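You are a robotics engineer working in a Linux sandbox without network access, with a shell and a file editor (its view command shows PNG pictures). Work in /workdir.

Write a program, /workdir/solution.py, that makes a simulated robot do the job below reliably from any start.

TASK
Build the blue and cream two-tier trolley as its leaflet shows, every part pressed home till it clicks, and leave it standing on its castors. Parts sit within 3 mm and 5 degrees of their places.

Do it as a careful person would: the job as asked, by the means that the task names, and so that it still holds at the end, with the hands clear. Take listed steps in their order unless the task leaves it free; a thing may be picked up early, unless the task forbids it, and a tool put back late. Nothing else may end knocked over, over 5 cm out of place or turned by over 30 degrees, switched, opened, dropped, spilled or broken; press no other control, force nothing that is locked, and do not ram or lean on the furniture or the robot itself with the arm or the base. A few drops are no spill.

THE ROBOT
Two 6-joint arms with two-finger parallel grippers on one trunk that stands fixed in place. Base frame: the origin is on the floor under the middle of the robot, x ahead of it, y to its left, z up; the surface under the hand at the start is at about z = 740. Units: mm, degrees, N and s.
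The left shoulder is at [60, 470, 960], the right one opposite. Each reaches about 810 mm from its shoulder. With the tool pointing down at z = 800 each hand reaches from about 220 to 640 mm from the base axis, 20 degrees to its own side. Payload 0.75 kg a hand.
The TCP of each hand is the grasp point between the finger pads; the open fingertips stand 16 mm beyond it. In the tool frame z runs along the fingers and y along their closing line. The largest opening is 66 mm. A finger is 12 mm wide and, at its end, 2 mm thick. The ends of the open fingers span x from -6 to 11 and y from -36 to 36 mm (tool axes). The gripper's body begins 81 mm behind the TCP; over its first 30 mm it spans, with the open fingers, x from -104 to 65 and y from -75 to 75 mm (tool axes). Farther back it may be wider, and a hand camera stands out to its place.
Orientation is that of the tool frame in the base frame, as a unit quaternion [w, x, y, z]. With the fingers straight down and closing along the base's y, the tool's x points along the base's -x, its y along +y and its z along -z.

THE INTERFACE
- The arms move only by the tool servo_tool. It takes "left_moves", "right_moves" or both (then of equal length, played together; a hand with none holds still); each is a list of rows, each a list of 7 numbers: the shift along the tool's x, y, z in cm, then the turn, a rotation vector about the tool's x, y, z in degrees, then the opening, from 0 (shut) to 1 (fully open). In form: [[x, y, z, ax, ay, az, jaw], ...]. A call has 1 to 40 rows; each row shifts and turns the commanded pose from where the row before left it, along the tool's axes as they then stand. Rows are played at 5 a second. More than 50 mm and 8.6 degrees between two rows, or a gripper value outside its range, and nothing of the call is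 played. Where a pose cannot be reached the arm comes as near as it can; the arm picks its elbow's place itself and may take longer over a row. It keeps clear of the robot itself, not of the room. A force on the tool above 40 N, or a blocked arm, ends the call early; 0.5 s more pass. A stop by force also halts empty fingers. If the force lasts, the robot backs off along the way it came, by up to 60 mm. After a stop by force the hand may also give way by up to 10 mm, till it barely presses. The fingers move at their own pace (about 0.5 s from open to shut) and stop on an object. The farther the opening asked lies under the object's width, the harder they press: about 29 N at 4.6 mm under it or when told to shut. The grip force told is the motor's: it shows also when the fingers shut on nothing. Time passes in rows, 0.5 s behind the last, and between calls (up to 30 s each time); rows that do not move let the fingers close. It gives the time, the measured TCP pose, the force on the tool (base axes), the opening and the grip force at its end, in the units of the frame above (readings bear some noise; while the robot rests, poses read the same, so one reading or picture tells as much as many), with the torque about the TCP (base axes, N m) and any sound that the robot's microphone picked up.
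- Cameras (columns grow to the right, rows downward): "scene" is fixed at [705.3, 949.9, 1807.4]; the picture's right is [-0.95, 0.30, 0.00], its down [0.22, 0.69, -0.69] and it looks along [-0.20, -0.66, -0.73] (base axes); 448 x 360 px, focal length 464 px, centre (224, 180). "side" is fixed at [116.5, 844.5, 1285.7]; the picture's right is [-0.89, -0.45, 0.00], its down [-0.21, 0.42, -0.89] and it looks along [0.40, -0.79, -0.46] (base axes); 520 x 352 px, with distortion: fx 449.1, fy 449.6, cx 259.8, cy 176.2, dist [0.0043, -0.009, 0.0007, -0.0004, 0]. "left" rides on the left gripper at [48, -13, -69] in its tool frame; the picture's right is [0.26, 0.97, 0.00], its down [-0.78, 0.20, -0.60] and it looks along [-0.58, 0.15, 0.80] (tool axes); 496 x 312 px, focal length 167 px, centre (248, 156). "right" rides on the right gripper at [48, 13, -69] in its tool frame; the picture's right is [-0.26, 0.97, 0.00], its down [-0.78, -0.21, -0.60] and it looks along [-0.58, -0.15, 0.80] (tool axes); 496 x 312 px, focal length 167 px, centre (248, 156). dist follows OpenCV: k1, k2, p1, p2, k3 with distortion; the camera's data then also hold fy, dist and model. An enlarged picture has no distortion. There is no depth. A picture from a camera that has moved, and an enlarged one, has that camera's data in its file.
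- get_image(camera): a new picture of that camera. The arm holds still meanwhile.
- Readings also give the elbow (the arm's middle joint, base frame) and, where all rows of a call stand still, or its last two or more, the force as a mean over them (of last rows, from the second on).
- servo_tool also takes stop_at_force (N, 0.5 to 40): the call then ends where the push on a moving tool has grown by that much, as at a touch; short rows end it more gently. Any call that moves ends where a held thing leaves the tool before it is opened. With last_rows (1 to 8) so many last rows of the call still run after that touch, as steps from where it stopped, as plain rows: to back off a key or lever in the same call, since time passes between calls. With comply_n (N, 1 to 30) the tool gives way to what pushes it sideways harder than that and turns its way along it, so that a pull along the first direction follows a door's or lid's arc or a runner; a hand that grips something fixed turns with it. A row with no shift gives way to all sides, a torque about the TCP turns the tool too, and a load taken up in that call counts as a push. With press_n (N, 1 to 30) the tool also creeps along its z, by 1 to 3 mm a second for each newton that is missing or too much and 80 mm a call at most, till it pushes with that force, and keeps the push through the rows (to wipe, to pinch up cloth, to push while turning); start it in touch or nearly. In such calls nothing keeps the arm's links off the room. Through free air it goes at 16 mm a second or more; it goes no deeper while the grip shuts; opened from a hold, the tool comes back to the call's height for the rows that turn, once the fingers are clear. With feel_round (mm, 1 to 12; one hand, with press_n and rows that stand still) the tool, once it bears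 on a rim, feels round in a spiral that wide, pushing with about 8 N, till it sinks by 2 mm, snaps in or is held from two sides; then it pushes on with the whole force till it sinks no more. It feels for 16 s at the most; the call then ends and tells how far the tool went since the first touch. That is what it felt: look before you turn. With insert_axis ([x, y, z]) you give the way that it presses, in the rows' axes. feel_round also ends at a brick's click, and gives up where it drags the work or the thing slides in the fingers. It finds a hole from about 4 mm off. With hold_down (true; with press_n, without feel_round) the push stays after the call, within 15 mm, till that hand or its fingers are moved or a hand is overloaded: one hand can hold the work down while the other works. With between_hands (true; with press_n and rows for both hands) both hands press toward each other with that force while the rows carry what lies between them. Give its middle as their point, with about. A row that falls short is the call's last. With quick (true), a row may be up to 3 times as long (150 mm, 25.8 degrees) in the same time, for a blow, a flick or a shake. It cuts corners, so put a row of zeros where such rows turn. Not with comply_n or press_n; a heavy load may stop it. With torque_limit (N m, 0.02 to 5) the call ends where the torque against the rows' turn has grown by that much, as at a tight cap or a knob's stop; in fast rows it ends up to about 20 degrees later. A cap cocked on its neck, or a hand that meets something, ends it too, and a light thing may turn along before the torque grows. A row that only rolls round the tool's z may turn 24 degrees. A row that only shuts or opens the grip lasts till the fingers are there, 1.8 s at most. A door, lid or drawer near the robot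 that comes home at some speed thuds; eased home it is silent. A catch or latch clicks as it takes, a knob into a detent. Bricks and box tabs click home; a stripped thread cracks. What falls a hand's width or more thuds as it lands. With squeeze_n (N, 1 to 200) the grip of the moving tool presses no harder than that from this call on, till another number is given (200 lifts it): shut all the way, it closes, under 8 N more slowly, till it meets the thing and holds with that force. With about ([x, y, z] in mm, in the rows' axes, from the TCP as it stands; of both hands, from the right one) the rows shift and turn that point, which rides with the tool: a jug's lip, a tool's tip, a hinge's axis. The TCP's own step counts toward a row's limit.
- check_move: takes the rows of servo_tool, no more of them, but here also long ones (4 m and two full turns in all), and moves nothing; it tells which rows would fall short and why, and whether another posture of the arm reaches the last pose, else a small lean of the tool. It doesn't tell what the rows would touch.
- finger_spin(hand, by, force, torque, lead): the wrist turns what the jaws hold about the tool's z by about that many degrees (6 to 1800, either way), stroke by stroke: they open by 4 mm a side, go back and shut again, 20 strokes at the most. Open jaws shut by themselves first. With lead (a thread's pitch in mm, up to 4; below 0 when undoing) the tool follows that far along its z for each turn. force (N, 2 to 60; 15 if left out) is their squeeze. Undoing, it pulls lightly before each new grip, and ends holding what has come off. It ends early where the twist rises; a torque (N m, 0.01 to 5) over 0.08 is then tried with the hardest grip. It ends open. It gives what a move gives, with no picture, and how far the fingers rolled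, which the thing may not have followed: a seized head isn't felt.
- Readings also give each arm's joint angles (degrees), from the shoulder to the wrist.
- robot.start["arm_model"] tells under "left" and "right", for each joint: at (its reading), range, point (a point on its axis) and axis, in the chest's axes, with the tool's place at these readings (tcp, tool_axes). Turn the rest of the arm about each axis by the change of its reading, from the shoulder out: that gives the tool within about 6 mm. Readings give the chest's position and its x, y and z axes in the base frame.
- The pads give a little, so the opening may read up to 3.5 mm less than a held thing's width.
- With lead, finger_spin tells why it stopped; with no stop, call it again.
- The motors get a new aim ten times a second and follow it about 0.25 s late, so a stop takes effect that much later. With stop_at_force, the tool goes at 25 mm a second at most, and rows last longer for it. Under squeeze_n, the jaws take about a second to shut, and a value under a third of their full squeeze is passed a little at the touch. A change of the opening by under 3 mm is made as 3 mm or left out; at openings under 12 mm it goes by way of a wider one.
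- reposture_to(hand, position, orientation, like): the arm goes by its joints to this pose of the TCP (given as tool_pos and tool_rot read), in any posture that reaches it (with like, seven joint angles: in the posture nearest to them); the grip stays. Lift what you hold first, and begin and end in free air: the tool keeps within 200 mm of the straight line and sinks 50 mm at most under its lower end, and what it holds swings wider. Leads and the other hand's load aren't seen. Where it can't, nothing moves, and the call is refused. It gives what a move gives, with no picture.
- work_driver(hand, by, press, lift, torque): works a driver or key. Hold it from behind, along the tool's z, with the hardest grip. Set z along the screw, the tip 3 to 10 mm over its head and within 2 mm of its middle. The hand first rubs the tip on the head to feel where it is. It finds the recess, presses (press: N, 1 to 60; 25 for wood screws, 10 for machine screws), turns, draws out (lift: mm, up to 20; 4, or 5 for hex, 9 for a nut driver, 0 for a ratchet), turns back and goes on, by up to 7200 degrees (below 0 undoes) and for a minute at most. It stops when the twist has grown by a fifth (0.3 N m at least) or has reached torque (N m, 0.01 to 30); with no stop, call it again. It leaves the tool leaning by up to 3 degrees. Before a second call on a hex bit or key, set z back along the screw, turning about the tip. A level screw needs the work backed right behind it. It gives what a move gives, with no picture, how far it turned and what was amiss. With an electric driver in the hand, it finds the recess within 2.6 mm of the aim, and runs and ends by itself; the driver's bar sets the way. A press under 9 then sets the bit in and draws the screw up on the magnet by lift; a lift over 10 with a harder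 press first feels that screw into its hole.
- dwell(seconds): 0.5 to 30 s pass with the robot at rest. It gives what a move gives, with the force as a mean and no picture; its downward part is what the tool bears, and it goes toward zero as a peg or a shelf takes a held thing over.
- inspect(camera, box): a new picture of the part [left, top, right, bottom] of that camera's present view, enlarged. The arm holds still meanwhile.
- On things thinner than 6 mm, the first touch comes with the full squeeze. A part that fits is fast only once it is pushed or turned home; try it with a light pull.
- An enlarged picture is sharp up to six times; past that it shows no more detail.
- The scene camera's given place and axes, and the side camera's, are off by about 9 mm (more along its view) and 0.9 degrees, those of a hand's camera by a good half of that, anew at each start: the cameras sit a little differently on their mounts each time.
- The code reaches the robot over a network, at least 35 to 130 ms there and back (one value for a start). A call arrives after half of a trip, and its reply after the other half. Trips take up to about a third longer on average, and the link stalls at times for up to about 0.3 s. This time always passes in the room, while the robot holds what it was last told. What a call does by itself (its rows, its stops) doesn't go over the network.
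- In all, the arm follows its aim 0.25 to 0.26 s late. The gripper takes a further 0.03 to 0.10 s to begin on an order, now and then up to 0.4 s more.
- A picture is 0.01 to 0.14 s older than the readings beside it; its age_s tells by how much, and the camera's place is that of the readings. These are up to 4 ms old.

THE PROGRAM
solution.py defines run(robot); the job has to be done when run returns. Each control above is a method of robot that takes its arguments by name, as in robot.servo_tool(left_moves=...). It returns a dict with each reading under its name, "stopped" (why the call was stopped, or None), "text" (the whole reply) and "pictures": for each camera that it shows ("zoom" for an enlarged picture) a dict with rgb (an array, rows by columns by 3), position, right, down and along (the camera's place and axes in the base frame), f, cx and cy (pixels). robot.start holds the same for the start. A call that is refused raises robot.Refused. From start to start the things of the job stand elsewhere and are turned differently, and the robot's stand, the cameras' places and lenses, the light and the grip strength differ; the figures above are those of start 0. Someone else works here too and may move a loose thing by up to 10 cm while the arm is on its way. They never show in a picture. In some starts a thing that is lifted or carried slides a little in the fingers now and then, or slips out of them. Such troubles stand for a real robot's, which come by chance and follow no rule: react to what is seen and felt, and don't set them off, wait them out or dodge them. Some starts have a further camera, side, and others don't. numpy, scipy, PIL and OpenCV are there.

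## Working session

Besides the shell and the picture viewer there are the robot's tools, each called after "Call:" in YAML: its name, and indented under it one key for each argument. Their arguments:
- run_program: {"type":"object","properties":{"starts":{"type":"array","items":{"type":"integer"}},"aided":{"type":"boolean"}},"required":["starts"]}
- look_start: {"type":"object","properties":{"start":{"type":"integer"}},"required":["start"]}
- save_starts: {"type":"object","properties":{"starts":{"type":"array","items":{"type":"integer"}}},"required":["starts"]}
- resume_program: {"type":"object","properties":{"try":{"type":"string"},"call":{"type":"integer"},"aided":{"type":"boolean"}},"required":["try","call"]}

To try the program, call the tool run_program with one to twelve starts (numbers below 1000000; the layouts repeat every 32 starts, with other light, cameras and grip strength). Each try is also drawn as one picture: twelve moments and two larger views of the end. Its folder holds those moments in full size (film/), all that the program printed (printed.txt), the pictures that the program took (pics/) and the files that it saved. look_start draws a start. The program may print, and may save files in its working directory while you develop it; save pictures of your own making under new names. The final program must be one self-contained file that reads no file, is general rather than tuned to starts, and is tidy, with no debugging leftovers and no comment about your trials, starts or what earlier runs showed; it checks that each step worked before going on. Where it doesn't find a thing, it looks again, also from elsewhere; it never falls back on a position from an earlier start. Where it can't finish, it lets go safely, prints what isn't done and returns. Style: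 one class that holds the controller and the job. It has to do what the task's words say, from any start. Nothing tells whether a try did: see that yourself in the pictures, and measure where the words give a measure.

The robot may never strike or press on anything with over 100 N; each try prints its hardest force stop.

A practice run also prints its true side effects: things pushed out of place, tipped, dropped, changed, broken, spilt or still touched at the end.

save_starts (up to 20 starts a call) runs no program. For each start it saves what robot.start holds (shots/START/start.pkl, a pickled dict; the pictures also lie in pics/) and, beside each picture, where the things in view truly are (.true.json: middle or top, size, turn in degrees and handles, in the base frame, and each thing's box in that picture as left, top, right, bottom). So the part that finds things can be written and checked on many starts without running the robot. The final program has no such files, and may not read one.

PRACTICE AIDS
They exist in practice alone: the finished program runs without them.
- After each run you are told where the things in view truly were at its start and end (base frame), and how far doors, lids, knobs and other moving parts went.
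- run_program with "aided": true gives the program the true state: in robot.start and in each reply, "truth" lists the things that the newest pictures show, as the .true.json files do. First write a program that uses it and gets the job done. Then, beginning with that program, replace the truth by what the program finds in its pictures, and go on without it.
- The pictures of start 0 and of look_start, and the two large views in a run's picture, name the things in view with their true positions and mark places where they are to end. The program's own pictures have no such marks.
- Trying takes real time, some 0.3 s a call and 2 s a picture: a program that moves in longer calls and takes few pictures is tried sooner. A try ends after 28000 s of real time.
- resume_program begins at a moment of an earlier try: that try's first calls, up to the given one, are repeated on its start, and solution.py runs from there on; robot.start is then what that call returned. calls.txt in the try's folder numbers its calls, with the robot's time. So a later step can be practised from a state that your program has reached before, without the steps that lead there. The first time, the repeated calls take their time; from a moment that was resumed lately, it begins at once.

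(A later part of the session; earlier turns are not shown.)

```bash
cd /workdir; cat runs/022*/notes.txt | cut -d']' -f2- | cut -c1-260
```

```text
 z 2 {} dq sd [0.07 0.3  0.56 0.13 0.29 0.12] tip [0.94 1.1  1.08] 1.97
 z 8 {} dq sd [0.05 0.13 0.24 0.06 0.11 0.09] tip [0.48 0.63 0.67] 3.18
 z 30 {} dq sd [0.02 0.12 0.23 0.05 0.09 0.08] tip [0.41 0.34 0.41] 7.57
 y 6 {} dq sd [0.04 0.11 0.12 0.03 0.17 0.03] tip [0.48 0.35 0.68] 2.77
 ry 6 {} dq sd [0.02 0.11 0.25 0.19 0.19 0.18] tip [0.32 0.44 0.47] 2.78
 rz 6 {} dq sd [0.01 0.03 0.13 0.14 0.31 0.22] tip [0.38 0.5  0.69] 2.77
 z 2 {'comply_n': 30} dq sd [0.01 0.04 0.08 0.   0.04 0.  ] tip [0.17 0.12 0.21] 1.97
 z 8 {'comply_n': 30} dq sd [0.01 0.07 0.16 0.04 0.04 0.  ] tip [0.29 0.27 0.41] 3.18
 z 30 {'comply_n': 30} dq sd [0.01 0.03 0.06 0.   0.04 0.02] tip [0.14 0.11 0.25] 7.58
 y 6 {'comply_n': 30} dq sd [0.02 0.01 0.02 0.03 0.07 0.06] tip [0.17 0.19 0.13] 2.77
 ry 6 {'comply_n': 30} dq sd [0.01 0.13 0.29 0.12 0.28 0.15] tip [0.18 0.26 0.23] 2.77
 rz 6 {'comply_n': 30} dq sd [0.01 0.03 0.04 0.13 0.22 0.19] tip [0.4  0.38 0.54] 2.77
 real 100 s cpu 0 s
```

```bash
cd /workdir && ls && wc -l src/*.py devb.py && cat src/10_math.py && cat mk.sh
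```

```text
__pycache__
core.py
core3.py
dev.py
devb.py
main.py
mk.sh
mont.py
pics
runs
shots
show.py
sil.py
solution.py
src
start0
tmp
truth.py
vis0.py
  231 src/10_math.py
  123 src/20_pattern.py
  211 src/30_parts.py
  307 src/50_control.py
  337 src/60_survey.py
  147 src/70_handle.py
    3 src/90_run.py
   55 devb.py
 1414 total
"""Builds the two-tier trolley: castors, turn over, tubes, upper tray, end caps.

Lengths are in mm, angles in degrees and forces in N; a pose is a 4 x 4 matrix.
The arms calibrate themselves on the pinwheel pattern of the blue tray, and all
places are measured in the frame that results, with the table top at TABLE.
"""
from itertools import product
from types import SimpleNamespace as Record

import cv2
import numpy as np
from scipy.spatial import cKDTree
from scipy.spatial.transform import Rotation

X, Y, Z = np.eye(3)
HANDS = ("left", "right")
SIDE = {"left": 1, "right": -1}
OTHER = {"left": "right", "right": "left"}
TABLE = 740.0


# ---------------------------------------------------------------- geometry

def rot(vector):
    return Rotation.from_rotvec(np.asarray(vector, float), degrees=True).as_matrix()


def rotvec(R):
    return Rotation.from_matrix(R).as_rotvec(degrees=True)


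def about(axis, angle):
    """Rotation matrices about coordinate axis 0, 1 or 2."""
    angle = np.radians(angle)
    R = np.zeros(np.shape(angle) + (3, 3))
    i, j = (axis + 1) % 3, (axis + 2) % 3
    R[..., axis, axis] = 1
    R[..., i, i] = R[..., j, j] = np.cos(angle)
    R[..., j, i] = np.sin(angle)
    R[..., i, j] = -np.sin(angle)
    return R


def norm(v):
    return np.linalg.norm(v, axis=-1)


def unit(v):
    return np.asarray(v, float) / norm(v)[..., None]


def heading(v):
    return np.degrees(np.arctan2(v[..., 1], v[..., 0]))


def frame(R=np.eye(3), p=(0, 0, 0)):
    R, p = np.asarray(R, float), np.asarray(p, float)
    T = np.zeros(np.broadcast_shapes(R.shape[:-2], p.shape[:-1]) + (4, 4))
    T[..., :3, :3], T[..., :3, 3], T[..., 3, 3] = R, p, 1
    return T


def shift(p):
    return frame(p=p)


def turn(axis, angle):
    return frame(about(axis, angle))


def twist(x):
    return frame(rot(x[:3]), x[3:6])


def inv(T):
    R = np.swapaxes(T[..., :3, :3], -1, -2)
    return frame(R, -(R @ T[..., :3, 3:])[..., 0])


def place(T, points):
    """Points given in the axes of T (one pose or many), in the outer axes."""
    points = np.asarray(points, float)
    origin = T[..., None, :3, 3] if points.ndim > 1 else T[..., :3, 3]
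    return points @ np.swapaxes(T[..., :3, :3], -1, -2) + origin


def between(A, B, n):
    """n poses on the straight way from A (left out) to B."""
    s = np.arange(1, n + 1)[:, None] / n
    R = rot(s * rotvec(B[:3, :3] @ A[:3, :3].T)) @ A[:3, :3]
    return frame(R, A[:3, 3] + s * (B[:3, 3] - A[:3, 3]))


def squared(R):
    u, _, vt = np.linalg.svd(R)
    return u @ vt


def flat(xy, z=0.0):
    return np.c_[xy, np.full(len(xy), z)]


def grid(*values):
    """The columns of all combinations of the values."""
    return np.array(list(product(*values)), float).T


def box(T, size):
    return Record(T=T, half=np.array(size, float) / 2)


def box_distance(solid, points):
    d = np.abs((points - solid.T[:3, 3]) @ solid.T[:3, :3]) - solid.half
    return norm(np.maximum(d, 0)) + np.minimum(d.max(-1), 0)


def fit(residual, x, weights, scales, step=0.02):
    """Robust Gauss-Newton fit with a prior that pulls x to zero."""
    x, weights = np.array(x, float), np.asarray(weights, float)
    for scale in scales:
        r = residual(x)
        J = np.array([residual(x + d) - r for d in step * np.eye(len(x))]) / step
        Jw = J / (1 + (r / scale) ** 2) ** 2
        x -= np.linalg.solve(Jw @ J.T + np.diag(weights ** 2 + 1e-3), Jw @ r + weights ** 2 * x)
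    return x


# ---------------------------------------------------------------- the arms

UPPER_ARM, FOREARM, HAND = np.array([59.55, 0, 300]), 300.0, 199.75
JOINT_RANGE = np.array([[-172, 172], [-100, 67], [28, 172], [-168, 168], [-100, 121], [-168, 168]])
JOINT_SIGN = {"left": np.array([-1, 1, 1, -1, 1, -1]), "right": np.ones(6)}
SAG = np.array([0, 0.158, 0.17, 1.3, 1.1, 0])            # degrees per N m of own weight
GIVE = np.array([1.33, 0.21, 0.23, 3.0, 1.3, 3.0])       # degrees per N m of load
FRICTION = np.array([0.24, 0.23, 0.35, 0.1, 0.05, 0.22])  # degrees by which a joint trails,
DRAG = np.array([0, 0.06, 0, 0, 0, 0])                    # and how many more per N m
STILL = np.array([0.015, 0.015, 0.025, 0.1, 0.06, 0.1])   # steps too small to turn a joint round for
OPENING = 66.0
IMAGE_SIZE = np.array([496, 312])


def chain(q):
    """Elbow, wrist and tool pose from the shoulder, for joint angles q."""
    base = about(2, q[..., 0])
    elbow = base @ about(1, q[..., 1]) @ UPPER_ARM
    forearm = base @ about(1, q[..., 1] + q[..., 2])
    wrist = elbow + FOREARM * forearm[..., 2]
    R = forearm @ about(2, q[..., 3]) @ about(1, q[..., 4]) @ about(2, q[..., 5])
    return elbow, wrist, frame(R, wrist + HAND * R[..., 2])


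def unchain(T, flip):
    """Joint angles for tool poses T (nan out of reach); flip is the sign of the wrist's bend."""
    R = T[..., :3, :3]
    wrist = T[..., :3, 3] - HAND * R[..., 2]
    upper, far = norm(UPPER_ARM), norm(wrist)
    crank = np.degrees(np.arctan2(UPPER_ARM[0], UPPER_ARM[2]))
    with np.errstate(invalid="ignore"):
        bend = np.arccos((far ** 2 - upper ** 2 - FOREARM ** 2) / (2 * upper * FOREARM))
        rise = np.arccos((far ** 2 + upper ** 2 - FOREARM ** 2) / (2 * upper * far))
    q1 = heading(wrist)
    q2 = np.degrees(np.arctan2(norm(wrist[..., :2]), wrist[..., 2]) - rise) - crank
    q3 = np.degrees(bend) + crank
    M = np.swapaxes(about(2, q1) @ about(1, q2 + q3), -1, -2) @ R
    q4 = heading(flip * M[..., :2, 2])
    q5 = np.degrees(np.arctan2(flip * norm(M[..., :2, 2]), M[..., 2, 2]))
    q6 = np.degrees(np.arctan2(flip * M[..., 2, 1], -flip * M[..., 2, 0]))
    return np.stack([q1, q2, q3, q4, q5, q6], -1)


def allowed(q):
    return ((q > JOINT_RANGE[:, 0]) & (q < JOINT_RANGE[:, 1])).all(-1)


def strain(q):
    """A cost for postures near full stretch, near a joint's end or with a straight wrist."""
    ends = np.minimum(q - JOINT_RANGE[:, 0], JOINT_RANGE[:, 1] - q)
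    bend = np.abs(q[..., 4])
    cost = 30 * (np.clip(1 - ends / 20, 0, 1) ** 2).sum(-1) + 40 * np.clip(2 - bend / 18, 0, 2) ** 2
    return np.where(allowed(q) & (bend > 13), cost + 0.08 * np.abs(q[..., 3]), np.inf)


def weight_torque(q):
    """What the arm's own weight asks of each joint, in N m."""
    elbow, wrist, T = chain(q)
    pitch = about(2, q[..., 0])[..., 1]
    bend = (about(2, q[..., 0]) @ about(1, q[..., 1] + q[..., 2]) @ about(2, q[..., 3]))[..., 1]
    hand = 53 * T[..., :3, 2]
    forearm = hand + 1.2 * (wrist - elbow)
    moments = [0 * hand, forearm + 2.01 * elbow, forearm, hand, hand, 0 * hand]
    axes = [pitch, pitch, pitch, unit(wrist - elbow), bend, bend]
    return np.stack([9.81e-3 * (np.cross(Z, m) * a).sum(-1) for m, a in zip(moments, axes)], -1)


def jacobian(q, point):
    """How a point of the tool moves with each joint, in mm per degree."""
    p = place(chain(q + np.r_[np.zeros((1, 6)), 0.01 * np.eye(6)])[2], point)
    return (p[1:] - p[0]).T / 0.01


def command_for(q, sense, force=np.zeros(3), point=np.zeros(3)):
    """What the joints must be told so that, moving in that sense, they reach q and press with a force."""
    weight, load = weight_torque(q), np.degrees(force @ jacobian(q, point)) / 1000
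    return q - SAG * weight + GIVE * load + sense * (FRICTION + DRAG * np.abs(load - weight))


def camera_mount(hand):
    s = SIDE[hand]
    axes = [[0.2565 * s, 0.9665, 0], [-0.776, 0.205 * s, -0.5965], [-0.576, 0.1543 * s, 0.8025]]
    return frame(squared(np.array(axes).T), [48, -13.3 * s, -69.5])


def pointing(yaw, tilt, roll=0):
    """Tool axes: fingers down, then tilted toward the heading yaw, then rolled about themselves."""
    return about(2, yaw) @ about(1, -np.asarray(tilt)) @ np.diag([-1.0, 1, -1]) @ about(2, roll)


def hand_spheres(hand, opening):
    """Spheres (x, y, z, radius) that cover the gripper, with a margin that grows from the tips."""
    spheres = []
    for z, side in product((15, 11, 6, 0, -8, -18, -30, -44, -60), (1, -1)):
        radius = np.interp(z, [-60, -30, 0, 15], [13, 10.5, 3.2, 1.2])
        low, high = np.interp(z, [-60, -30, 15], [-24, -18, -2.5]), np.interp(z, [-60, -30, 15], [31, 20, 9.5])
        y = side * (opening / 2 + radius + 0.05 * (16 - z))
        for x in np.linspace(low + radius, high - radius, 3):
            spheres.append([x, y, z, radius + 0.04 * (15 - z)])
    spheres += [[x, y, -96, 29] for x, y in product((-13, 13), (-54, -27, 0, 27, 54))]
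    spheres += [[50, y - 13 * SIDE[hand], -82, 24] for y in (-10, 10)]
    spheres += [[-55, 0, -114, 33], [-84, 0, -118, 33], [0, 0, -135, 40], [0, 0, -170, 40]]
    return np.array(spheres)

#!/bin/bash
cd /workdir && cat src/[0-9]*.py > main.py && python3 -c "import main"
```

```bash
cd /workdir && cat src/50_control.py
```

```text
class TrolleyBuilder:
    """The controller of both arms and the job."""

    def __init__(self, robot):
        self.robot, self.reading = robot, robot.start
        self.arms = {hand: Record(
            shoulder=np.add(robot.start["arm_model"][hand]["point"][1], robot.start["chest position"]),
            offsets=np.zeros(6), base=np.eye(4), eye=camera_mount(hand), command=None, sense=np.ones(6),
            bias=np.zeros((2, 6)), opening=OPENING, hold=None, inside=None, load=np.zeros((0, 4)),
            gain=np.ones(3, np.float32)) for hand in HANDS}
        for arm in self.arms.values():
            arm.base = shift(arm.shoulder)
        self.focal = robot.start["pictures"]["left"]["f"]
        self.solids, self.trays, self.parts, self.wheels = {}, {}, {}, {}
        self.snaps = 0
        self.random = np.random.default_rng(0)

    # ------------------------------------------------------------ readings and kinematics

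    def call(self, control, **arguments):
        self.reading = getattr(self.robot, control)(**arguments)
        for line in self.reading["text"].splitlines():
            if line.startswith("heard"):
                self.snaps += line.count("snap") + line.count("click")
        return not self.reading["stopped"]

    def joints(self, hand):
        """The joint readings, sharpened by the finer reading of the tool's place."""
        q = np.delete(self.reading[hand + "_joint angles"], 2) * JOINT_SIGN[hand]
        miss = self.reading[hand + "_tool_pos"] - self.arms[hand].shoulder - chain(q)[2][:3, 3]
        return q + np.linalg.pinv(jacobian(q, np.zeros(3)), 1e-2) @ miss

    def forward(self, hand, q):
        arm = self.arms[hand]
        return arm.base @ chain(q + arm.offsets)[2]

    def pose(self, hand):
        return self.forward(hand, self.joints(hand))

    def width(self, hand):
        return self.reading[hand + "_grip_width"]

    def inverse(self, hand, T, near=None):
        """Joint angles for tool poses, with the wrist nearest to a posture; nan where there are none."""
        arm = self.arms[hand]
        near = self.joints(hand) if near is None else near
        both = np.array([unchain(inv(arm.base) @ T, flip) - arm.offsets for flip in (1, -1)])
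        both[~allowed(both)] = np.nan
        way = np.nan_to_num(np.abs(both - near).sum(-1), nan=np.inf)
        return np.where((way[0] <= way[1])[..., None], both[0], both[1])

    # ------------------------------------------------------------ room

    def body(self, hand, q, opening=None, load=None):
        """Centres and radii of the spheres that cover the forearm, the hand and its load."""
        arm = self.arms[hand]
        spheres = np.r_[hand_spheres(hand, self.width(hand) if opening is None else opening),
                        arm.load if load is None else load]
        elbow, wrist, T = chain(q + arm.offsets)
        along = np.linspace(0, 1, 7)[:, None]
        forearm = place(arm.base, wrist[..., None, :] * (1 - along) + elbow[..., None, :] * along)
        return (np.concatenate([place(arm.base @ T, spheres[:, :3]), forearm], -2),
                np.r_[spheres[:, 3], np.full(7, 45)])

    def room(self, hand, q, opening=None, load=None, ignore=()):
        """The gap that each posture leaves to the table, the things on it and the other arm."""
        gap = np.full(len(q), -np.inf)
        valid = ~np.isnan(q).any(-1)
        if not valid.any():
            return gap
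        centres, radii = self.body(hand, q[valid], opening, load)
        least = np.full(centres.shape[:2], 100.0) if "table" in ignore else centres[..., 2] - TABLE
        low, high = centres.min(0), centres.max(0)
        for name, solid in self.solids.items():
            close = box_distance(solid, (low + high) / 2) - norm(high - low) / 2 - radii < 30
            if name not in ignore and close.any():
                least[:, close] = np.minimum(least[:, close], box_distance(solid, centres[:, close]))
        if "arm" not in ignore:
            others, sizes = self.body(OTHER[hand], self.joints(OTHER[hand]))
            apart, index = cKDTree(others).query(centres[:, ::3], distance_upper_bound=150)
            least[:, ::3] = np.minimum(least[:, ::3], apart - np.r_[sizes, 0][index] - 25)
        gap[valid] = np.minimum((least - radii).min(-1), 30)
        return gap

    def way_room(self, hand, a, b, margin):
        """Whether the straight way between two postures is free; its ends may be tighter."""
        steps = int(np.abs((b - a) * [3, 3, 2, 1, 1, 0.7]).max() / 4) + 3
        gap = self.room(hand, np.linspace(a, b, steps))
        ramp = np.arange(steps) * 2.0
        return (gap >= np.minimum(margin, np.minimum(gap[0] + ramp, gap[-1] + ramp[::-1]) - 2)).all()

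    def route(self, hand, goal, margin=12):
        """Postures that lead to the goal through free air."""
        start = self.joints(hand)
        if self.way_room(hand, start, goal, margin):
            return [goal]
        ends = []
        for q in (start, goal):
            T = self.forward(hand, q)
            moves = [shift(Z * up) @ T @ shift(-Z * back) for up, back in product((0, 50, 120, 220), (0, 60, 140))]
            options = np.r_[self.inverse(hand, np.array(moves[1:]), q), [self.home(hand)],
                            q + self.random.normal(size=(20, 6)) * [15, 15, 15, 20, 25, 20] - [0, 20, 0, 0, 0, 0]]
            options = options[allowed(options) & (np.abs(options[:, 4]) > 10) & (self.room(hand, options) > margin)]
            ends.append([q] + [via for via in options if self.way_room(hand, q, via, margin)])
        pairs = sorted(product(*ends), key=lambda p: norm(np.diff([start, *p, goal], axis=0)).sum())
        for a, b in pairs[1:200]:
            if self.way_room(hand, a, b, margin):
                return [q for q in (a, b) if q is not start and q is not goal] + [goal]
        raise RuntimeError(f"no free way for the {hand} arm")

    def plan(self, hand, ways, cost=0, margin=0, **room):
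        """The best of several ways, each a row of tool poses, that the arm can follow; or None."""
        arm = self.arms[hand]
        q = np.concatenate([unchain(inv(arm.base) @ ways, flip) - arm.offsets for flip in (1, -1)])
        cost = (np.tile(cost + np.zeros(len(ways)), 2) + strain(q).max(1)
                + 0.02 * np.abs(q[:, 0] - self.joints(hand)).sum(1))
        cost[np.isnan(cost) | (np.abs(q - np.roll(q, 1, 1))[:, 1:] > 50).any((1, 2))] = np.inf
        order, best = np.argsort(cost)[:np.isfinite(cost).sum()], None
        for some in np.array_split(order, len(order) * q.shape[1] // 150 + 1):
            if len(some) == 0 or (best and cost[some[0]] > best.cost):
                break
            gap = self.room(hand, q[some].reshape(-1, 6), **room).reshape(len(some), -1).min(1) - margin
            total = np.where(gap > 0, cost[some] + 20 * np.exp(-np.abs(gap) / 3), np.inf)
            i = some[total.argmin()]
            if total.min() < (best.cost if best else np.inf):
                best = Record(hand=hand, index=i % len(ways), poses=ways[i % len(ways)], q=q[i], cost=total.min())
        return best

    # ------------------------------------------------------------ motion

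    @staticmethod
    def home(hand):
        return np.array([-15.0 * SIDE[hand], -25, 105, 0, 85, 0])

    def swing(self, hand, q):
        """Goes straight through joint space, and so learns again what the arm is commanded to."""
        arm = self.arms[hand]
        sense = np.tanh((q - self.joints(hand)) / 0.3)
        command = command_for(q, sense)
        T = chain(command)[2]
        done = self.call("reposture_to", hand=hand, position=(T[:3, 3] + arm.shoulder).tolist(),
                         orientation=np.roll(Rotation.from_matrix(T[:3, :3]).as_quat(), 1).tolist(),
                         like=np.insert(command * JOINT_SIGN[hand], 2, 0).tolist())
        arm.command, arm.sense, arm.bias = command if done else None, sense, np.zeros((2, 6))
        return done

    def travel(self, hand, goal):
        """Takes the hand through free air to a posture. False if something stopped it."""
        pending, refusals = self.route(hand, goal), 0
        while pending:
            try:
                if not self.swing(hand, pending[0]):
                    return False
                pending.pop(0)
            except self.robot.Refused:
                refusals += 1
                if refusals > 6:
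                    raise RuntimeError(f"the {hand} arm refuses its way")
                start = self.joints(hand)
                share = min((0.5, 0.35, 0.65), key=lambda s: abs(start[4] + s * (pending[0] - start)[4]) < 12)
                pending.insert(0, start + share * (pending[0] - start))
        return True

    def park(self, hand):
        if np.abs(self.joints(hand) - self.home(hand)).max() > 5:
            self.travel(hand, self.home(hand))

    def commands(self, hand, poses, force, point):
        """Two commands for each pose: one that takes up the joints' friction, and one that leads there."""
        arm = self.arms[hand]
        q, sense, result = self.joints(hand), arm.sense, []
        for T in poses:
            goal = min((unchain(inv(arm.base) @ T, flip) - arm.offsets for flip in (1, -1)),
                       key=lambda option: np.abs(option - q).sum())
            self.expect(not np.isnan(goal).any(), f"a pose is out of the {hand} arm's reach")
            turned = np.where(np.abs(goal - q) > STILL, np.sign(goal - q), sense)
            before, after = (command_for(goal, s, force, point) + np.where(s > 0, *arm.bias) for s in (sense, turned))
            result += [(result[-1] if result else arm.command) + after - before, after]
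            q, sense = goal, turned
        return np.array([arm.command] + result), sense

    def follow(self, paths, forces=None, point=(0, 0, 0), **options):
        """Plays equally long lists of poses for one or both hands. False if the call was stopped."""
        for hand in paths:
            if self.arms[hand].command is None:
                self.swing(hand, self.joints(hand))
        plans = {hand: self.commands(hand, poses, (forces or {}).get(hand, np.zeros(3)), point)
                 for hand, poses in paths.items()}
        q = np.array([plan[0] for plan in plans.values()])
        needed = np.r_[True, (np.abs(np.diff(q, axis=1))[..., :3] > 0.1).any((0, 2))] | (np.arange(q.shape[1]) % 2 == 0)
        aims = chain(q[:, needed])[2]
        steps = inv(aims[:, :-1]) @ aims[:, 1:]
        turns = norm(rotvec(steps[..., :3, :3].reshape(-1, 3, 3))).reshape(steps.shape[:2])
        parts = np.maximum(turns / 5, norm(steps[..., :3, 3]) / 25).max(0).astype(int) + 1
        rows = {}
        for hand, moves in zip(paths, steps):
            pieces = [np.r_[[np.eye(4)], between(np.eye(4), move, n)] for move, n in zip(moves, parts)]
            moves = np.concatenate([inv(p[:-1]) @ p[1:] for p in pieces] + [[np.eye(4)] * 2])
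            rows[hand] = np.c_[moves[:, :3, 3] / 10, rotvec(moves[:, :3, :3]),
                               np.full(len(moves), self.arms[hand].opening / OPENING)].tolist()
        for first in range(0, parts.sum() + 2, 40):
            if not self.call("servo_tool", **{h + "_moves": rows[h][first:first + 40] for h in paths}, **options):
                for hand in paths:
                    self.arms[hand].command = None
                return False
        for hand, (commands, sense) in plans.items():
            self.arms[hand].command, self.arms[hand].sense = commands[-1], sense
        return True

    def glide(self, goals, step=10, **options):
        """Moves one or both hands along straight lines, by about step mm a row."""
        ways = [inv(self.pose(hand)) @ T for hand, T in goals.items()]
        n = int(max(max(norm(T[:3, 3]) / step, norm(rotvec(T[:3, :3])) / 4) for T in ways)) + 1
        return self.follow({hand: between(self.pose(hand), T, n) for hand, T in goals.items()}, **options)

    def settle(self, goals, point=(0, 0, 0), tolerance=0.4, step=6, rounds=4):
        """Glides to the goals in free air and corrects what is left over."""
        for _ in range(rounds + 1):
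            if not self.glide(goals, step):
                return False
            if max(norm(place(self.pose(h), point) - place(T, point)) for h, T in goals.items()) < tolerance:
                break
            for hand, T in goals.items():
                arm, miss = self.arms[hand], np.nan_to_num(self.inverse(hand, T) - self.joints(hand))
                arm.bias = arm.bias + 0.8 * np.clip(miss, -1, 1) * [arm.sense > 0, arm.sense <= 0]
        return True

    def grip(self, hands, opening, **options):
        """Opens or shuts the fingers of a hand, or of several, to an opening in mm."""
        hands = [hands] if hands in HANDS else hands
        for hand in hands:
            self.arms[hand].opening = opening
        self.call("servo_tool", **{h + "_moves": [[0] * 6 + [opening / OPENING]] * 2 for h in hands}, **options)

    # ------------------------------------------------------------ looking

    def picture(self, hand, target=None, size=None):
        """A picture from a hand; with a target, enlarged to take in size mm around it."""
        self.call("dwell", seconds=0.5)
        q = self.joints(hand)
        T = self.forward(hand, q) @ self.arms[hand].eye
        if target is None:
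            reply = self.robot.get_image(camera=hand)
        else:
            p = place(inv(T), target)
            half = IMAGE_SIZE / 2 * np.clip(size * self.focal / p[2] / IMAGE_SIZE[1], 1 / 6, 1)
            middle = np.clip(IMAGE_SIZE / 2 + self.focal * p[:2] / p[2], half, IMAGE_SIZE - half)
            reply = self.robot.inspect(camera=hand, box=[int(v) for v in (*middle - half, *middle + half)])
        shot = reply["pictures"][hand if target is None else "zoom"]
        return Record(rgb=shot["rgb"] * self.arms[hand].gain, f=shot["f"], centre=np.array([shot["cx"], shot["cy"]]),
                      T=T, q=q, hand=hand, opening=self.width(hand))

    def covered(self, view, names=()):
        """The pixels that show the hand's own fingers or one of the named solids."""
        mask = np.zeros(view.rgb.shape[:2], np.uint8)
        tool = view.T @ inv(self.arms[view.hand].eye)
        for side, sections in product((1, -1), zip(FINGER, FINGER[1:])):
            paint(mask, project(view, place(tool, [[x, side * (view.opening / 2 + y), z] for z, *span, thick in sections
                                                   for x, y in product(span, (-1, thick))])))
        for name in set(names) & set(self.solids):
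            ends = corners(self.solids[name], 1)
            points = (ends[:, None, None] + (ends[:, None] - ends[:, None, None]) * np.linspace(0, 1, 12)[:, None])
            points = points.reshape(-1, 3)
            points = points[place(inv(view.T), points)[:, 2] > 40]
            if len(points):
                paint(mask, project(view, points))
        return mask > 0

    def hidden(self, eyes, target, ignore=()):
        """Whether a solid stands between each eye and the target."""
        way = unit(eyes - target)[:, None] * np.arange(10, 150, 5)[:, None] + target
        blocked = np.zeros(len(eyes), bool)
        for name, solid in self.solids.items():
            if name not in ignore:
                blocked |= (box_distance(solid, way) < 4).any(1)
        return blocked

    def viewpoint(self, hand, target, distance, direction=Z, ignore=(), avoid=()):
        """A free posture whose camera sees the target from about that direction and distance."""
        arm = self.arms[hand]
        bearing = heading(target - arm.shoulder)
        yaw, tilt, roll, far = grid(range(-90, 91, 30), (-30, -15, 0, 15, 30, 45, 60), (-60, -30, 0, 30, 60),
                                    (1, 1.3, 1.7))
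        R = pointing(bearing + yaw, tilt, roll)
        sight = R @ unit([-0.25, 0.08 * SIDE[hand], 0.97])
        eyes = target - sight * (distance * far)[:, None]
        q = self.inverse(hand, frame(R, eyes - R @ arm.eye[:3, 3]))
        cost = (np.degrees(np.arccos(np.clip(-sight @ unit(direction), -1, 1))) + 50 * (far - 1)
                + 0.04 * np.abs(q - self.joints(hand)).sum(1) + 0.08 * np.abs(q[:, 3]) + 200 * (np.abs(q[:, 4]) < 15))
        for view in avoid:
            cost += 90 * np.clip(1 - norm(unit(view.T[:3, 3] - target) + sight) / 0.65, 0, 1)
        order = np.argsort(cost)[:np.isfinite(cost).sum()]
        for some in np.array_split(order, len(order) // 40 + 1):
            good = some[(self.room(hand, q[some]) > 20) & ~self.hidden(eyes[some], target, ignore)]
            if len(good):
                return q[good[0]]
        return None

    def look(self, hand, target, distance, size=None, **wishes):
        """Goes to a viewpoint and takes a picture there; None if there is none."""
        q = self.viewpoint(hand, np.asarray(target, float), distance, **wishes)
        if q is None:
            return None
        self.travel(hand, q)
        return self.picture(hand, target if size else None, size)
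```

```bash
cd /workdir && cat src/20_pattern.py src/30_parts.py
```

```text
# ---------------------------------------------------------------- the trays
# A tray's frame lies in the middle of its underside: x along it, z toward its rim.

TRAY = np.array([298.0, 177.0, 34.0])
FLOOR = 2.5  # where the pattern seems to lie when it is seen from the open side
SOCKETS = np.array([[x, y, 0] for x, y in product((140.3, -140.3), (79.6, -79.6))])
PITCH = np.array([33.84, 30.82])
PETALS = 9.15 * about(2, 32.5 + 90 * np.arange(4))[:, :2, 0]
CELLS = np.array(list(product(range(-8, 16), range(-8, 13), range(4))))
LATTICE = (CELLS[:, :2] - [3.5, 2]) * PITCH + PETALS[CELLS[:, 2]]
LATTICE_TREE = cKDTree(LATTICE)


def punched(i, j):
    """Whether the floor has a pinwheel in cell (i, j)."""
    return (i >= 0) & (i < 8) & (j >= 0) & (j < 5) & ~((j == 2) & ((i == 3) | (i == 4)))


def tray_box(T):
    return box(T @ shift(Z * TRAY[2] / 2), TRAY)


def project(view, points):
    p = place(inv(view.T), points)
    return view.centre + view.f * p[..., :2] / np.maximum(p[..., 2:], 1)


def onto(view, plane, pixels):
    """Where the pixels' rays meet the plane z = 0 of a frame, in that frame."""
    T = inv(plane) @ view.T
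    rays = flat((pixels - view.centre) / view.f, 1) @ T[:3, :3].T
    return (T[:3, 3] - rays * (T[2, 3] / rays[:, 2:]))[:, :2]


def rectify(view, plane, extent, scale):
    """The picture as it lies on a plane, within +-extent, and where it covers the plane."""
    u, v = np.meshgrid(*(np.arange(-e, e, 1 / scale, dtype=np.float32) for e in extent))
    T = (inv(view.T) @ plane).astype(np.float32)
    x, y, z = (T[i, 0] * u + T[i, 1] * v + T[i, 3] for i in range(3))
    u, v = (np.float32(c - 0.5) + np.float32(view.f) * a / np.maximum(z, 1) for c, a in zip(view.centre, (x, y)))
    height, width = view.rgb.shape[:2]
    seen = (z > 20) & (u > 0) & (u < width - 1) & (v > 0) & (v < height - 1)
    image = cv2.remap(view.rgb, np.clip(u, -1, width), np.clip(v, -1, height), cv2.INTER_LINEAR,
                      borderMode=cv2.BORDER_REPLICATE)
    return image.astype(np.float32), seen


def refine_plane(view, plane, points, pixels):
    K = np.array([[view.f, 0, view.centre[0]], [0, view.f, view.centre[1]], [0, 0, 1]])
    T = inv(view.T) @ plane
    r, t = cv2.solvePnPRefineLM(flat(points), np.ascontiguousarray(pixels), K, None,
                                cv2.Rodrigues(T[:3, :3])[0], T[:3, 3:].copy())
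    return view.T @ frame(cv2.Rodrigues(r)[0], t.ravel())


def petal_spots(view, plane, extent=(230, 230), scale=1.5):
    """The middles of petal-sized dark spots, on the plane."""
    image, seen = rectify(view, plane, extent, scale)
    light = cv2.GaussianBlur(image[..., 2], (0, 0), 0.7)
    ground = cv2.morphologyEx(light, cv2.MORPH_CLOSE, np.ones((int(11 * scale) | 1,) * 2))
    dark = (light < 0.78 * (ground + 1)) | ~seen
    _, _, stats, middles = cv2.connectedComponentsWithStats(dark.astype(np.uint8), connectivity=4)
    area = stats[:, 4] / scale ** 2
    return middles[(area > 22) & (area < 100) & (stats[:, 2:4].max(1) < 17 * scale)] / scale - extent


def seed_lattice(spots, tree, seed):
    """Lays the lattice on the spots round one of them: (pose in the plane, spots, lattice points)."""
    near = np.array(tree.query_ball_point(spots[seed], 42))
    offsets = (spots[near] - spots[seed]) @ [1, 1j]
    best, least = None, np.inf
    for neighbour, petal, way in product(tree.query(spots[seed], 3)[1][1:], (0, 1), (1, -1)):
        home = LATTICE[(CELLS == [3, 2, petal]).all(1)][0]
        spin = (PETALS[(petal + way) % 4] - PETALS[petal]) @ [1, 1j] / ((spots[neighbour] - spots[seed]) @ [1, 1j])
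        turned = offsets * spin / abs(spin)
        miss, index = LATTICE_TREE.query(np.c_[turned.real, turned.imag] + home)
        if (miss < 5).sum() < 8:
            continue
        affine = np.linalg.lstsq(flat(spots[near][miss < 5], 1), LATTICE[index[miss < 5]], rcond=None)[0]
        miss, index = LATTICE_TREE.query(flat(spots[near], 1) @ affine)
        cost = np.minimum(miss, 3).mean() + 8 * np.abs(np.linalg.svd(affine[:2])[1] - 1).sum()
        if cost < least and (miss < 3).sum() >= 8:
            pose = shift([*spots[seed], 0]) @ turn(2, -np.degrees(np.angle(spin))) @ shift([*-home, 0])
            best, least = (pose, near[miss < 3], index[miss < 3]), cost
    return best


def find_pattern(view, guess):
    """The pose of a tray's pattern near the plane of guess, or None."""
    spots = petal_spots(view, guess)
    if len(spots) < 20:
        return None
    pixels, tree = project(view, place(guess, flat(spots))), cKDTree(spots)
    regular = np.abs(tree.query(spots, 3)[0][:, 1:] - 13).max(1) < 2.5
    crowd = regular * np.array([len(near) for near in tree.query_ball_point(spots, 36)])
    used, cells, pose = np.zeros(len(spots), bool), None, None
    for seed in np.argsort(-crowd)[:10]:
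        start = None if used[seed] or used.mean() > 0.7 else seed_lattice(spots, tree, seed)
        if start is None:
            continue
        T = refine_plane(view, guess @ start[0], LATTICE[start[2]], pixels[start[1]])
        for radius, tolerance in ((60, 3), (90, 3), (140, 2.5), (400, 2.5), (400, 1.3)):
            miss, index = LATTICE_TREE.query(onto(view, T, pixels))
            good = (miss < tolerance) & (norm(spots - spots[seed]) < radius)
            if good.sum() < 8:
                break
            T = refine_plane(view, T, LATTICE[index[good]], pixels[good])
        if good.sum() > max(used.sum(), 19):
            used, cells, pose = good, index[good], T
    if pose is None:
        return None
    (i, j), expected = CELLS[cells, :2].T, place(inv(pose), guess[:3, 3])[:2]
    ranking = sorted(((punched(i - a, j - b).sum() - norm(PITCH * [a, b] - expected) / 25, a, b)
                      for a, b in product(range(-5, 6), range(-4, 5))), reverse=True)
    score, a, b = ranking[0]
    inside = punched(i - a, j - b)
    points, pixels = LATTICE[cells[inside]] - PITCH * [a, b], pixels[used][inside]
    pose = refine_plane(view, pose @ shift([*PITCH * [a, b], 0]), points, pixels)
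    if pose[:3, 0] @ guess[:3, 0] < 0:
        pose, points = pose @ turn(2, 180), -points
    return Record(T=pose, points=points, pixels=pixels, view=view, lead=score - ranking[1][0])


def level(T, height):
    """The pose of a tray that lies flat at that height, either way up."""
    return frame(about(2, heading(T[:3, 0])) @ about(0, 180 * (T[2, 2] < 0)), [*T[:2, 3], height])


# ---------------------------------------------------------------- the small parts
# A part's frame lies at the end that goes into a socket, z along the part. A castor's wheel
# trails toward x and turns about y. Shapes are lists of convex pieces.

def lathe(*profile, arc=(0, 345), n=24):
    circle = about(2, np.linspace(*arc, n))[:, :2, 0]
    return np.vstack([flat(radius * circle, z) for radius, z in profile])


AXLE = np.array([8.5, 0, 36.3])
WHEEL = frame(np.c_[X, Z, -Y], AXLE)
TUBE_LENGTH, TUBE_PITCH, TUBE_REST_HEIGHT = 180.0, 45.0, 22.0
SHAPES = {
    "castor": [lathe((5.4, 0), (6.2, 1.2), (6.2, 15)), lathe((7.85, 15), (7.85, 18)), lathe((6.9, 18), (6.9, 32)),
               place(WHEEL, lathe((13, -11.9), (13.8, -11), (13.8, 11), (13, 11.9))),
               place(WHEEL, lathe((16.1, -10.5), (16.1, 10.5), arc=(-177, -10), n=12))],
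    "cap": [lathe((5.4, 0), (6.2, 1.2), (6.2, 9)), lathe((9.1, 9), (9.1, 17.5), (7, 22))],
    "tube": [lathe((6.2, 0), (6.2, TUBE_LENGTH))]}
MIDDLE = {"castor": np.array([5, 0, 28.0]), "cap": np.array([0, 0, 14.0]), "tube": Z * TUBE_LENGTH / 2}
RESTS = {  # the ways in which a part comes to lie
    "castor": [about(1, pitch) for pitch in (59, -91, 0, 15, 35)] + [about(0, 90), about(0, -90)],
    "cap": [about(1, 90), np.eye(3), about(1, 180)]}
BLOCKS = {"cap strip": (50, (200, 44, 14)), "castor block": (60, (236, 56, 22))}  # hole pitch, size
TRAY_BLUE = np.array([0.70, 1, 1.22])
FINGER = ((18, -4, 11, 4), (-30, -20, 21, 24), (-50, -26, 33, 31), (-75, -32, 33, 38))  # z, x range, thickness
CALIBRATION_VIEWS = (  # yaw, tilt and roll of the left tool, and the camera's distance
    (0, 0, 0, 230), (10, 25, -30, 260), (-30, 30, 40, 210), (-45, 45, 0, 300), (-50, 80, 25, 260),
    (-85, 70, -50, 250), (-80, 25, 20, 200), (-140, 10, 0, 240), (-100, -15, 0, 170), (-60, 0, 60, 280),
    (-40, 15, -70, 170), (-10, 50, 60, 220))


def part_box(kind, T):
    points = np.vstack(SHAPES[kind])
    return box(T @ shift((points.min(0) + points.max(0)) / 2), np.ptp(points, axis=0) - 2)


def corners(solid, margin=0):
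    return place(solid.T, grid((1, -1), (1, -1), (1, -1)).T * (solid.half + margin))


def paint(image, pixels, value=1):
    """Fills the convex hull of the pixels."""
    hull = cv2.convexHull(np.round((np.clip(pixels, -4000, 4000) - 0.5) * 8).astype(np.int32))
    cv2.fillConvexPoly(image, hull, value, shift=3)


def hues(rgb, blur=0.8):
    """Red over green and green over blue, as logarithms, and the brightness."""
    light = np.log(cv2.GaussianBlur(rgb.astype(np.float32), (0, 0), blur) + 4)
    return light[..., 0] - light[..., 1], light[..., 1] - light[..., 2], np.exp(light[..., 1])


def blueness(rgb):
    """From -1 on wood, paper and cream plastic to 1 on blue plastic."""
    red, green, _ = hues(rgb)
    return np.clip(-(red + green + 0.12) / 0.12, -1, 1)


def partness(rgb):
    """Like blueness, but it takes in the castors' dark grey hubs and cuts edges in their middle."""
    r, g, b = cv2.split(cv2.GaussianBlur(rgb.astype(np.float32), (0, 0), 0.9))
    share = np.interp(r, [60, 110], [0.82, 1.05]).astype(np.float32)
    return np.clip((b - share * r - 2) / (0.1 * r + 4), -1, 1)


def creamness(rgb):
    """From -1 on wood and blue plastic to 1 on cream plastic."""
    red, green, _ = hues(rgb)
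    return np.clip(np.minimum((0.115 - red) / 0.06, (green - 0.07) / 0.06), -1, 1)


def bar(length, width, yaw, reach, at=(0, 0)):
    """A square picture, reach pixels from middle to edge, of a turned rectangle."""
    u, v = np.meshgrid(*[np.arange(-reach, reach + 1)] * 2)
    p = np.stack([u, v], -1) @ about(2, yaw)[:2, :2] - at
    return np.clip(np.array([length, width]) / 2 + 0.5 - np.abs(p), 0, 1).prod(-1).astype(np.float32)


def best_turns(image, kernel, yaws):
    """The best response of a turned kernel at each pixel, and the yaw that gives it."""
    responses = np.array([cv2.filter2D(image, -1, kernel(yaw), borderType=cv2.BORDER_CONSTANT) for yaw in yaws])
    return responses.max(0), np.asarray(yaws)[responses.argmax(0)]


def edge_points(evidence, covered):
    """Points, finer than a pixel, where the evidence changes its sign."""
    contours, _ = cv2.findContours((evidence > 0).astype(np.uint8), cv2.RETR_LIST, cv2.CHAIN_APPROX_NONE)
    u, v = np.vstack([c[::3, 0] for c in contours if len(c) > 60] + [np.zeros((0, 2), int)]).T
    blocked = cv2.dilate(np.pad(covered[1:-1, 1:-1], 1, constant_values=True).astype(np.uint8), np.ones((7, 7)))
    u, v = u[blocked[v, u] == 0], v[blocked[v, u] == 0]
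    slope = np.c_[cv2.Sobel(evidence, -1, 1, 0)[v, u], cv2.Sobel(evidence, -1, 0, 1)[v, u]] / 8
    steep = norm(slope)[:, None] + 1e-6
    return np.c_[u, v] + 0.5 - slope / steep * np.clip(evidence[v, u, None] / steep, 0, 1)


def outline_distance(view, T, shape, pixels):
    """How far the pixels lie outside the outline of a shape, in mm at the shape."""
    distances = []
    for piece in shape:
        hull = cv2.convexHull(project(view, place(T, piece)).astype(np.float32))[:, 0].astype(float)
        edges = np.roll(hull, -1, 0) - hull
        long = norm(edges) > 0.05
        normals = unit(edges[long]) @ [[0, -1], [1, 0]]
        distances.append((pixels @ normals.T - (hull[long] * normals).sum(1)).max(1))
    return np.min(distances, 0) * place(inv(view.T), place(T, shape[-1].mean(0)))[2] / view.f


def fit_outline(views, T, kind, prior, reach=(3, 2, 1.2, 0.8)):
    """Moves a part, from T, until its outline lies on the edges in the views.

    The prior weighs turns about and shifts along the part's own axes.
    """
    def pose(x):
        return T @ shift(MIDDLE[kind]) @ twist(x) @ shift(-MIDDLE[kind])

    x = np.zeros(6)
    for limit in reach:
        near = [v.edges[np.abs(outline_distance(v, pose(x), SHAPES[kind], v.edges)) < 1.5 * limit] for v in views]
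        x = fit(lambda x: np.concatenate([outline_distance(v, pose(x), SHAPES[kind], p) for v, p in zip(views, near)]),
                x, prior, [limit, limit], step=0.05)
    return pose(x)


def agreement(views, T, kind):
    """The mean evidence inside the outline of a part, over the views."""
    total, area = 0.0, 1.0
    for view in views:
        inside = np.zeros(view.evidence.shape, np.uint8)
        for piece in SHAPES[kind]:
            paint(inside, project(view, place(T, piece)))
        total += view.evidence[(inside > 0) & ~view.covered].sum()
        area += ((inside > 0) & ~view.covered).sum()
    return total / area


def match_part(views, kind, point, floor):
    """The resting pose near a point whose outline covers most evidence, and how much that is in mm²."""
    plane, reach, play = shift([*point[:2], floor + 12]), 48, 24
    maps = []
    for view in views:
        evidence = Record(**{**vars(view), "rgb": np.where(view.covered, 0, view.evidence).astype(np.float32)})
        image, seen = rectify(evidence, plane, (reach + play, reach + play), 1)
        maps.append(image * seen)
    best = (-np.inf, None)
    for rest, yaw in product(RESTS[kind], range(0, 360, 10)):
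        if kind == "cap" and abs(rest[2, 2]) > 0.9 and yaw:
            continue
        T = frame(about(2, yaw) @ rest) @ shift(-MIDDLE[kind])
        T = shift([*point[:2], floor - place(T, np.vstack(SHAPES[kind]))[:, 2].min()]) @ T
        score = 0
        for view, image in zip(views, maps):
            shadow, eye = np.zeros((2 * reach, 2 * reach), np.float32), view.T[:3, 3] - plane[:3, 3]
            for piece in SHAPES[kind]:
                rays = place(T, piece) - view.T[:3, 3]
                paint(shadow, (eye - rays * eye[2] / rays[:, 2:])[:, :2] + reach + 0.5)
            score = score + cv2.matchTemplate(image, shadow, cv2.TM_CCORR) / len(views)
        _, top, _, at = cv2.minMaxLoc(score)
        if top > best[0]:
            best = (top, shift([at[0] - play, at[1] - play, 0]) @ T)
    return best

PAD = np.array([3.5, 0, 16])  # the middle of the fingertips' edge, in the tool's axes
HOLDS = {  # the opening for each hold, and the widths that it may read
    "wheel": (36, 19.5, 25), "stem": (24, 9, 14), "cap": (27, 14.5, 19.5), "tube": (26, 9, 14), "wall": (24, 0.7, 5)}
PAWL = np.array([[-7, 35], [-7, 6], [-8.2, 2], [-13, -0.3], [-16.4, -0.5], [-15, -4.5], [-11.5, -5.5], [-5.6, -8.5],
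                 [-2, -12], [0, -13]])
SEAT = {"castor": 15, "cap": 9}


def upright(across, origin):
    """The frame with z up whose y lies along a level direction."""
    return frame(about(2, heading(across) - 90), origin)


def fingers(pitch, flip, tips):
    """The tool pitched about y, with the middle of its fingertips at a point."""
    return frame(about(1, pitch) @ pointing(flip, 0), tips) @ shift(-PAD)


def grasps(kind, T):
    """Ways to hold a castor or cap: the hold, tool poses, their costs, and the part's pose in the tool.

    A castor that is held by its wheel swings freely; its pose is then that of its axle, with z along the tool.
    """
    pitch, flip, yaw, roll = grid(range(-50, 51, 10), (0, 180), (0, -12, 12, -24, 24), (0, -8, 8, -16, 16))
    cost = np.abs(yaw) + 1.5 * np.abs(roll)
    off, tilt = frame(about(2, yaw) @ about(0, roll)), np.radians(pitch)
    if kind == "castor" and abs(T[2, 1]) < 0.6:
        grip = fingers(0, flip, -10 * Z)
        return "wheel", upright(T[:3, 1], place(T, AXLE)) @ off @ turn(1, pitch) @ grip, cost + pitch ** 2 / 80, inv(grip)
    along, height = (15.7, 9.1) if kind == "cap" else (8, 10.5)
    depth = height - 2.7 - 6 * np.abs(np.sin(tilt)) - 15 * np.abs(np.sin(np.radians(roll)))
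    grip = fingers(pitch, flip, np.c_[6 * np.cos(tilt) - 6, 0 * tilt, -depth])
    cost += np.where(depth < 0.5, np.inf, 0) + (pitch ** 2 / 80 if kind == "cap" else (pitch + 10) ** 2 / 40)
    if kind == "castor":
        cost[pitch > 0] = np.inf
    poses = upright(np.cross(Z, T[:3, 2]), place(T, Z * along)) @ off @ grip
    return "cap" if kind == "cap" else "stem", poses, cost, inv(grip) @ turn(1, 90) @ shift(-Z * along)


def approach(poses, back=(55, 20, 0)):
    """Ways that lead along the tool to the poses."""
    return poses[:, None] @ shift(-np.outer(back, Z))
```

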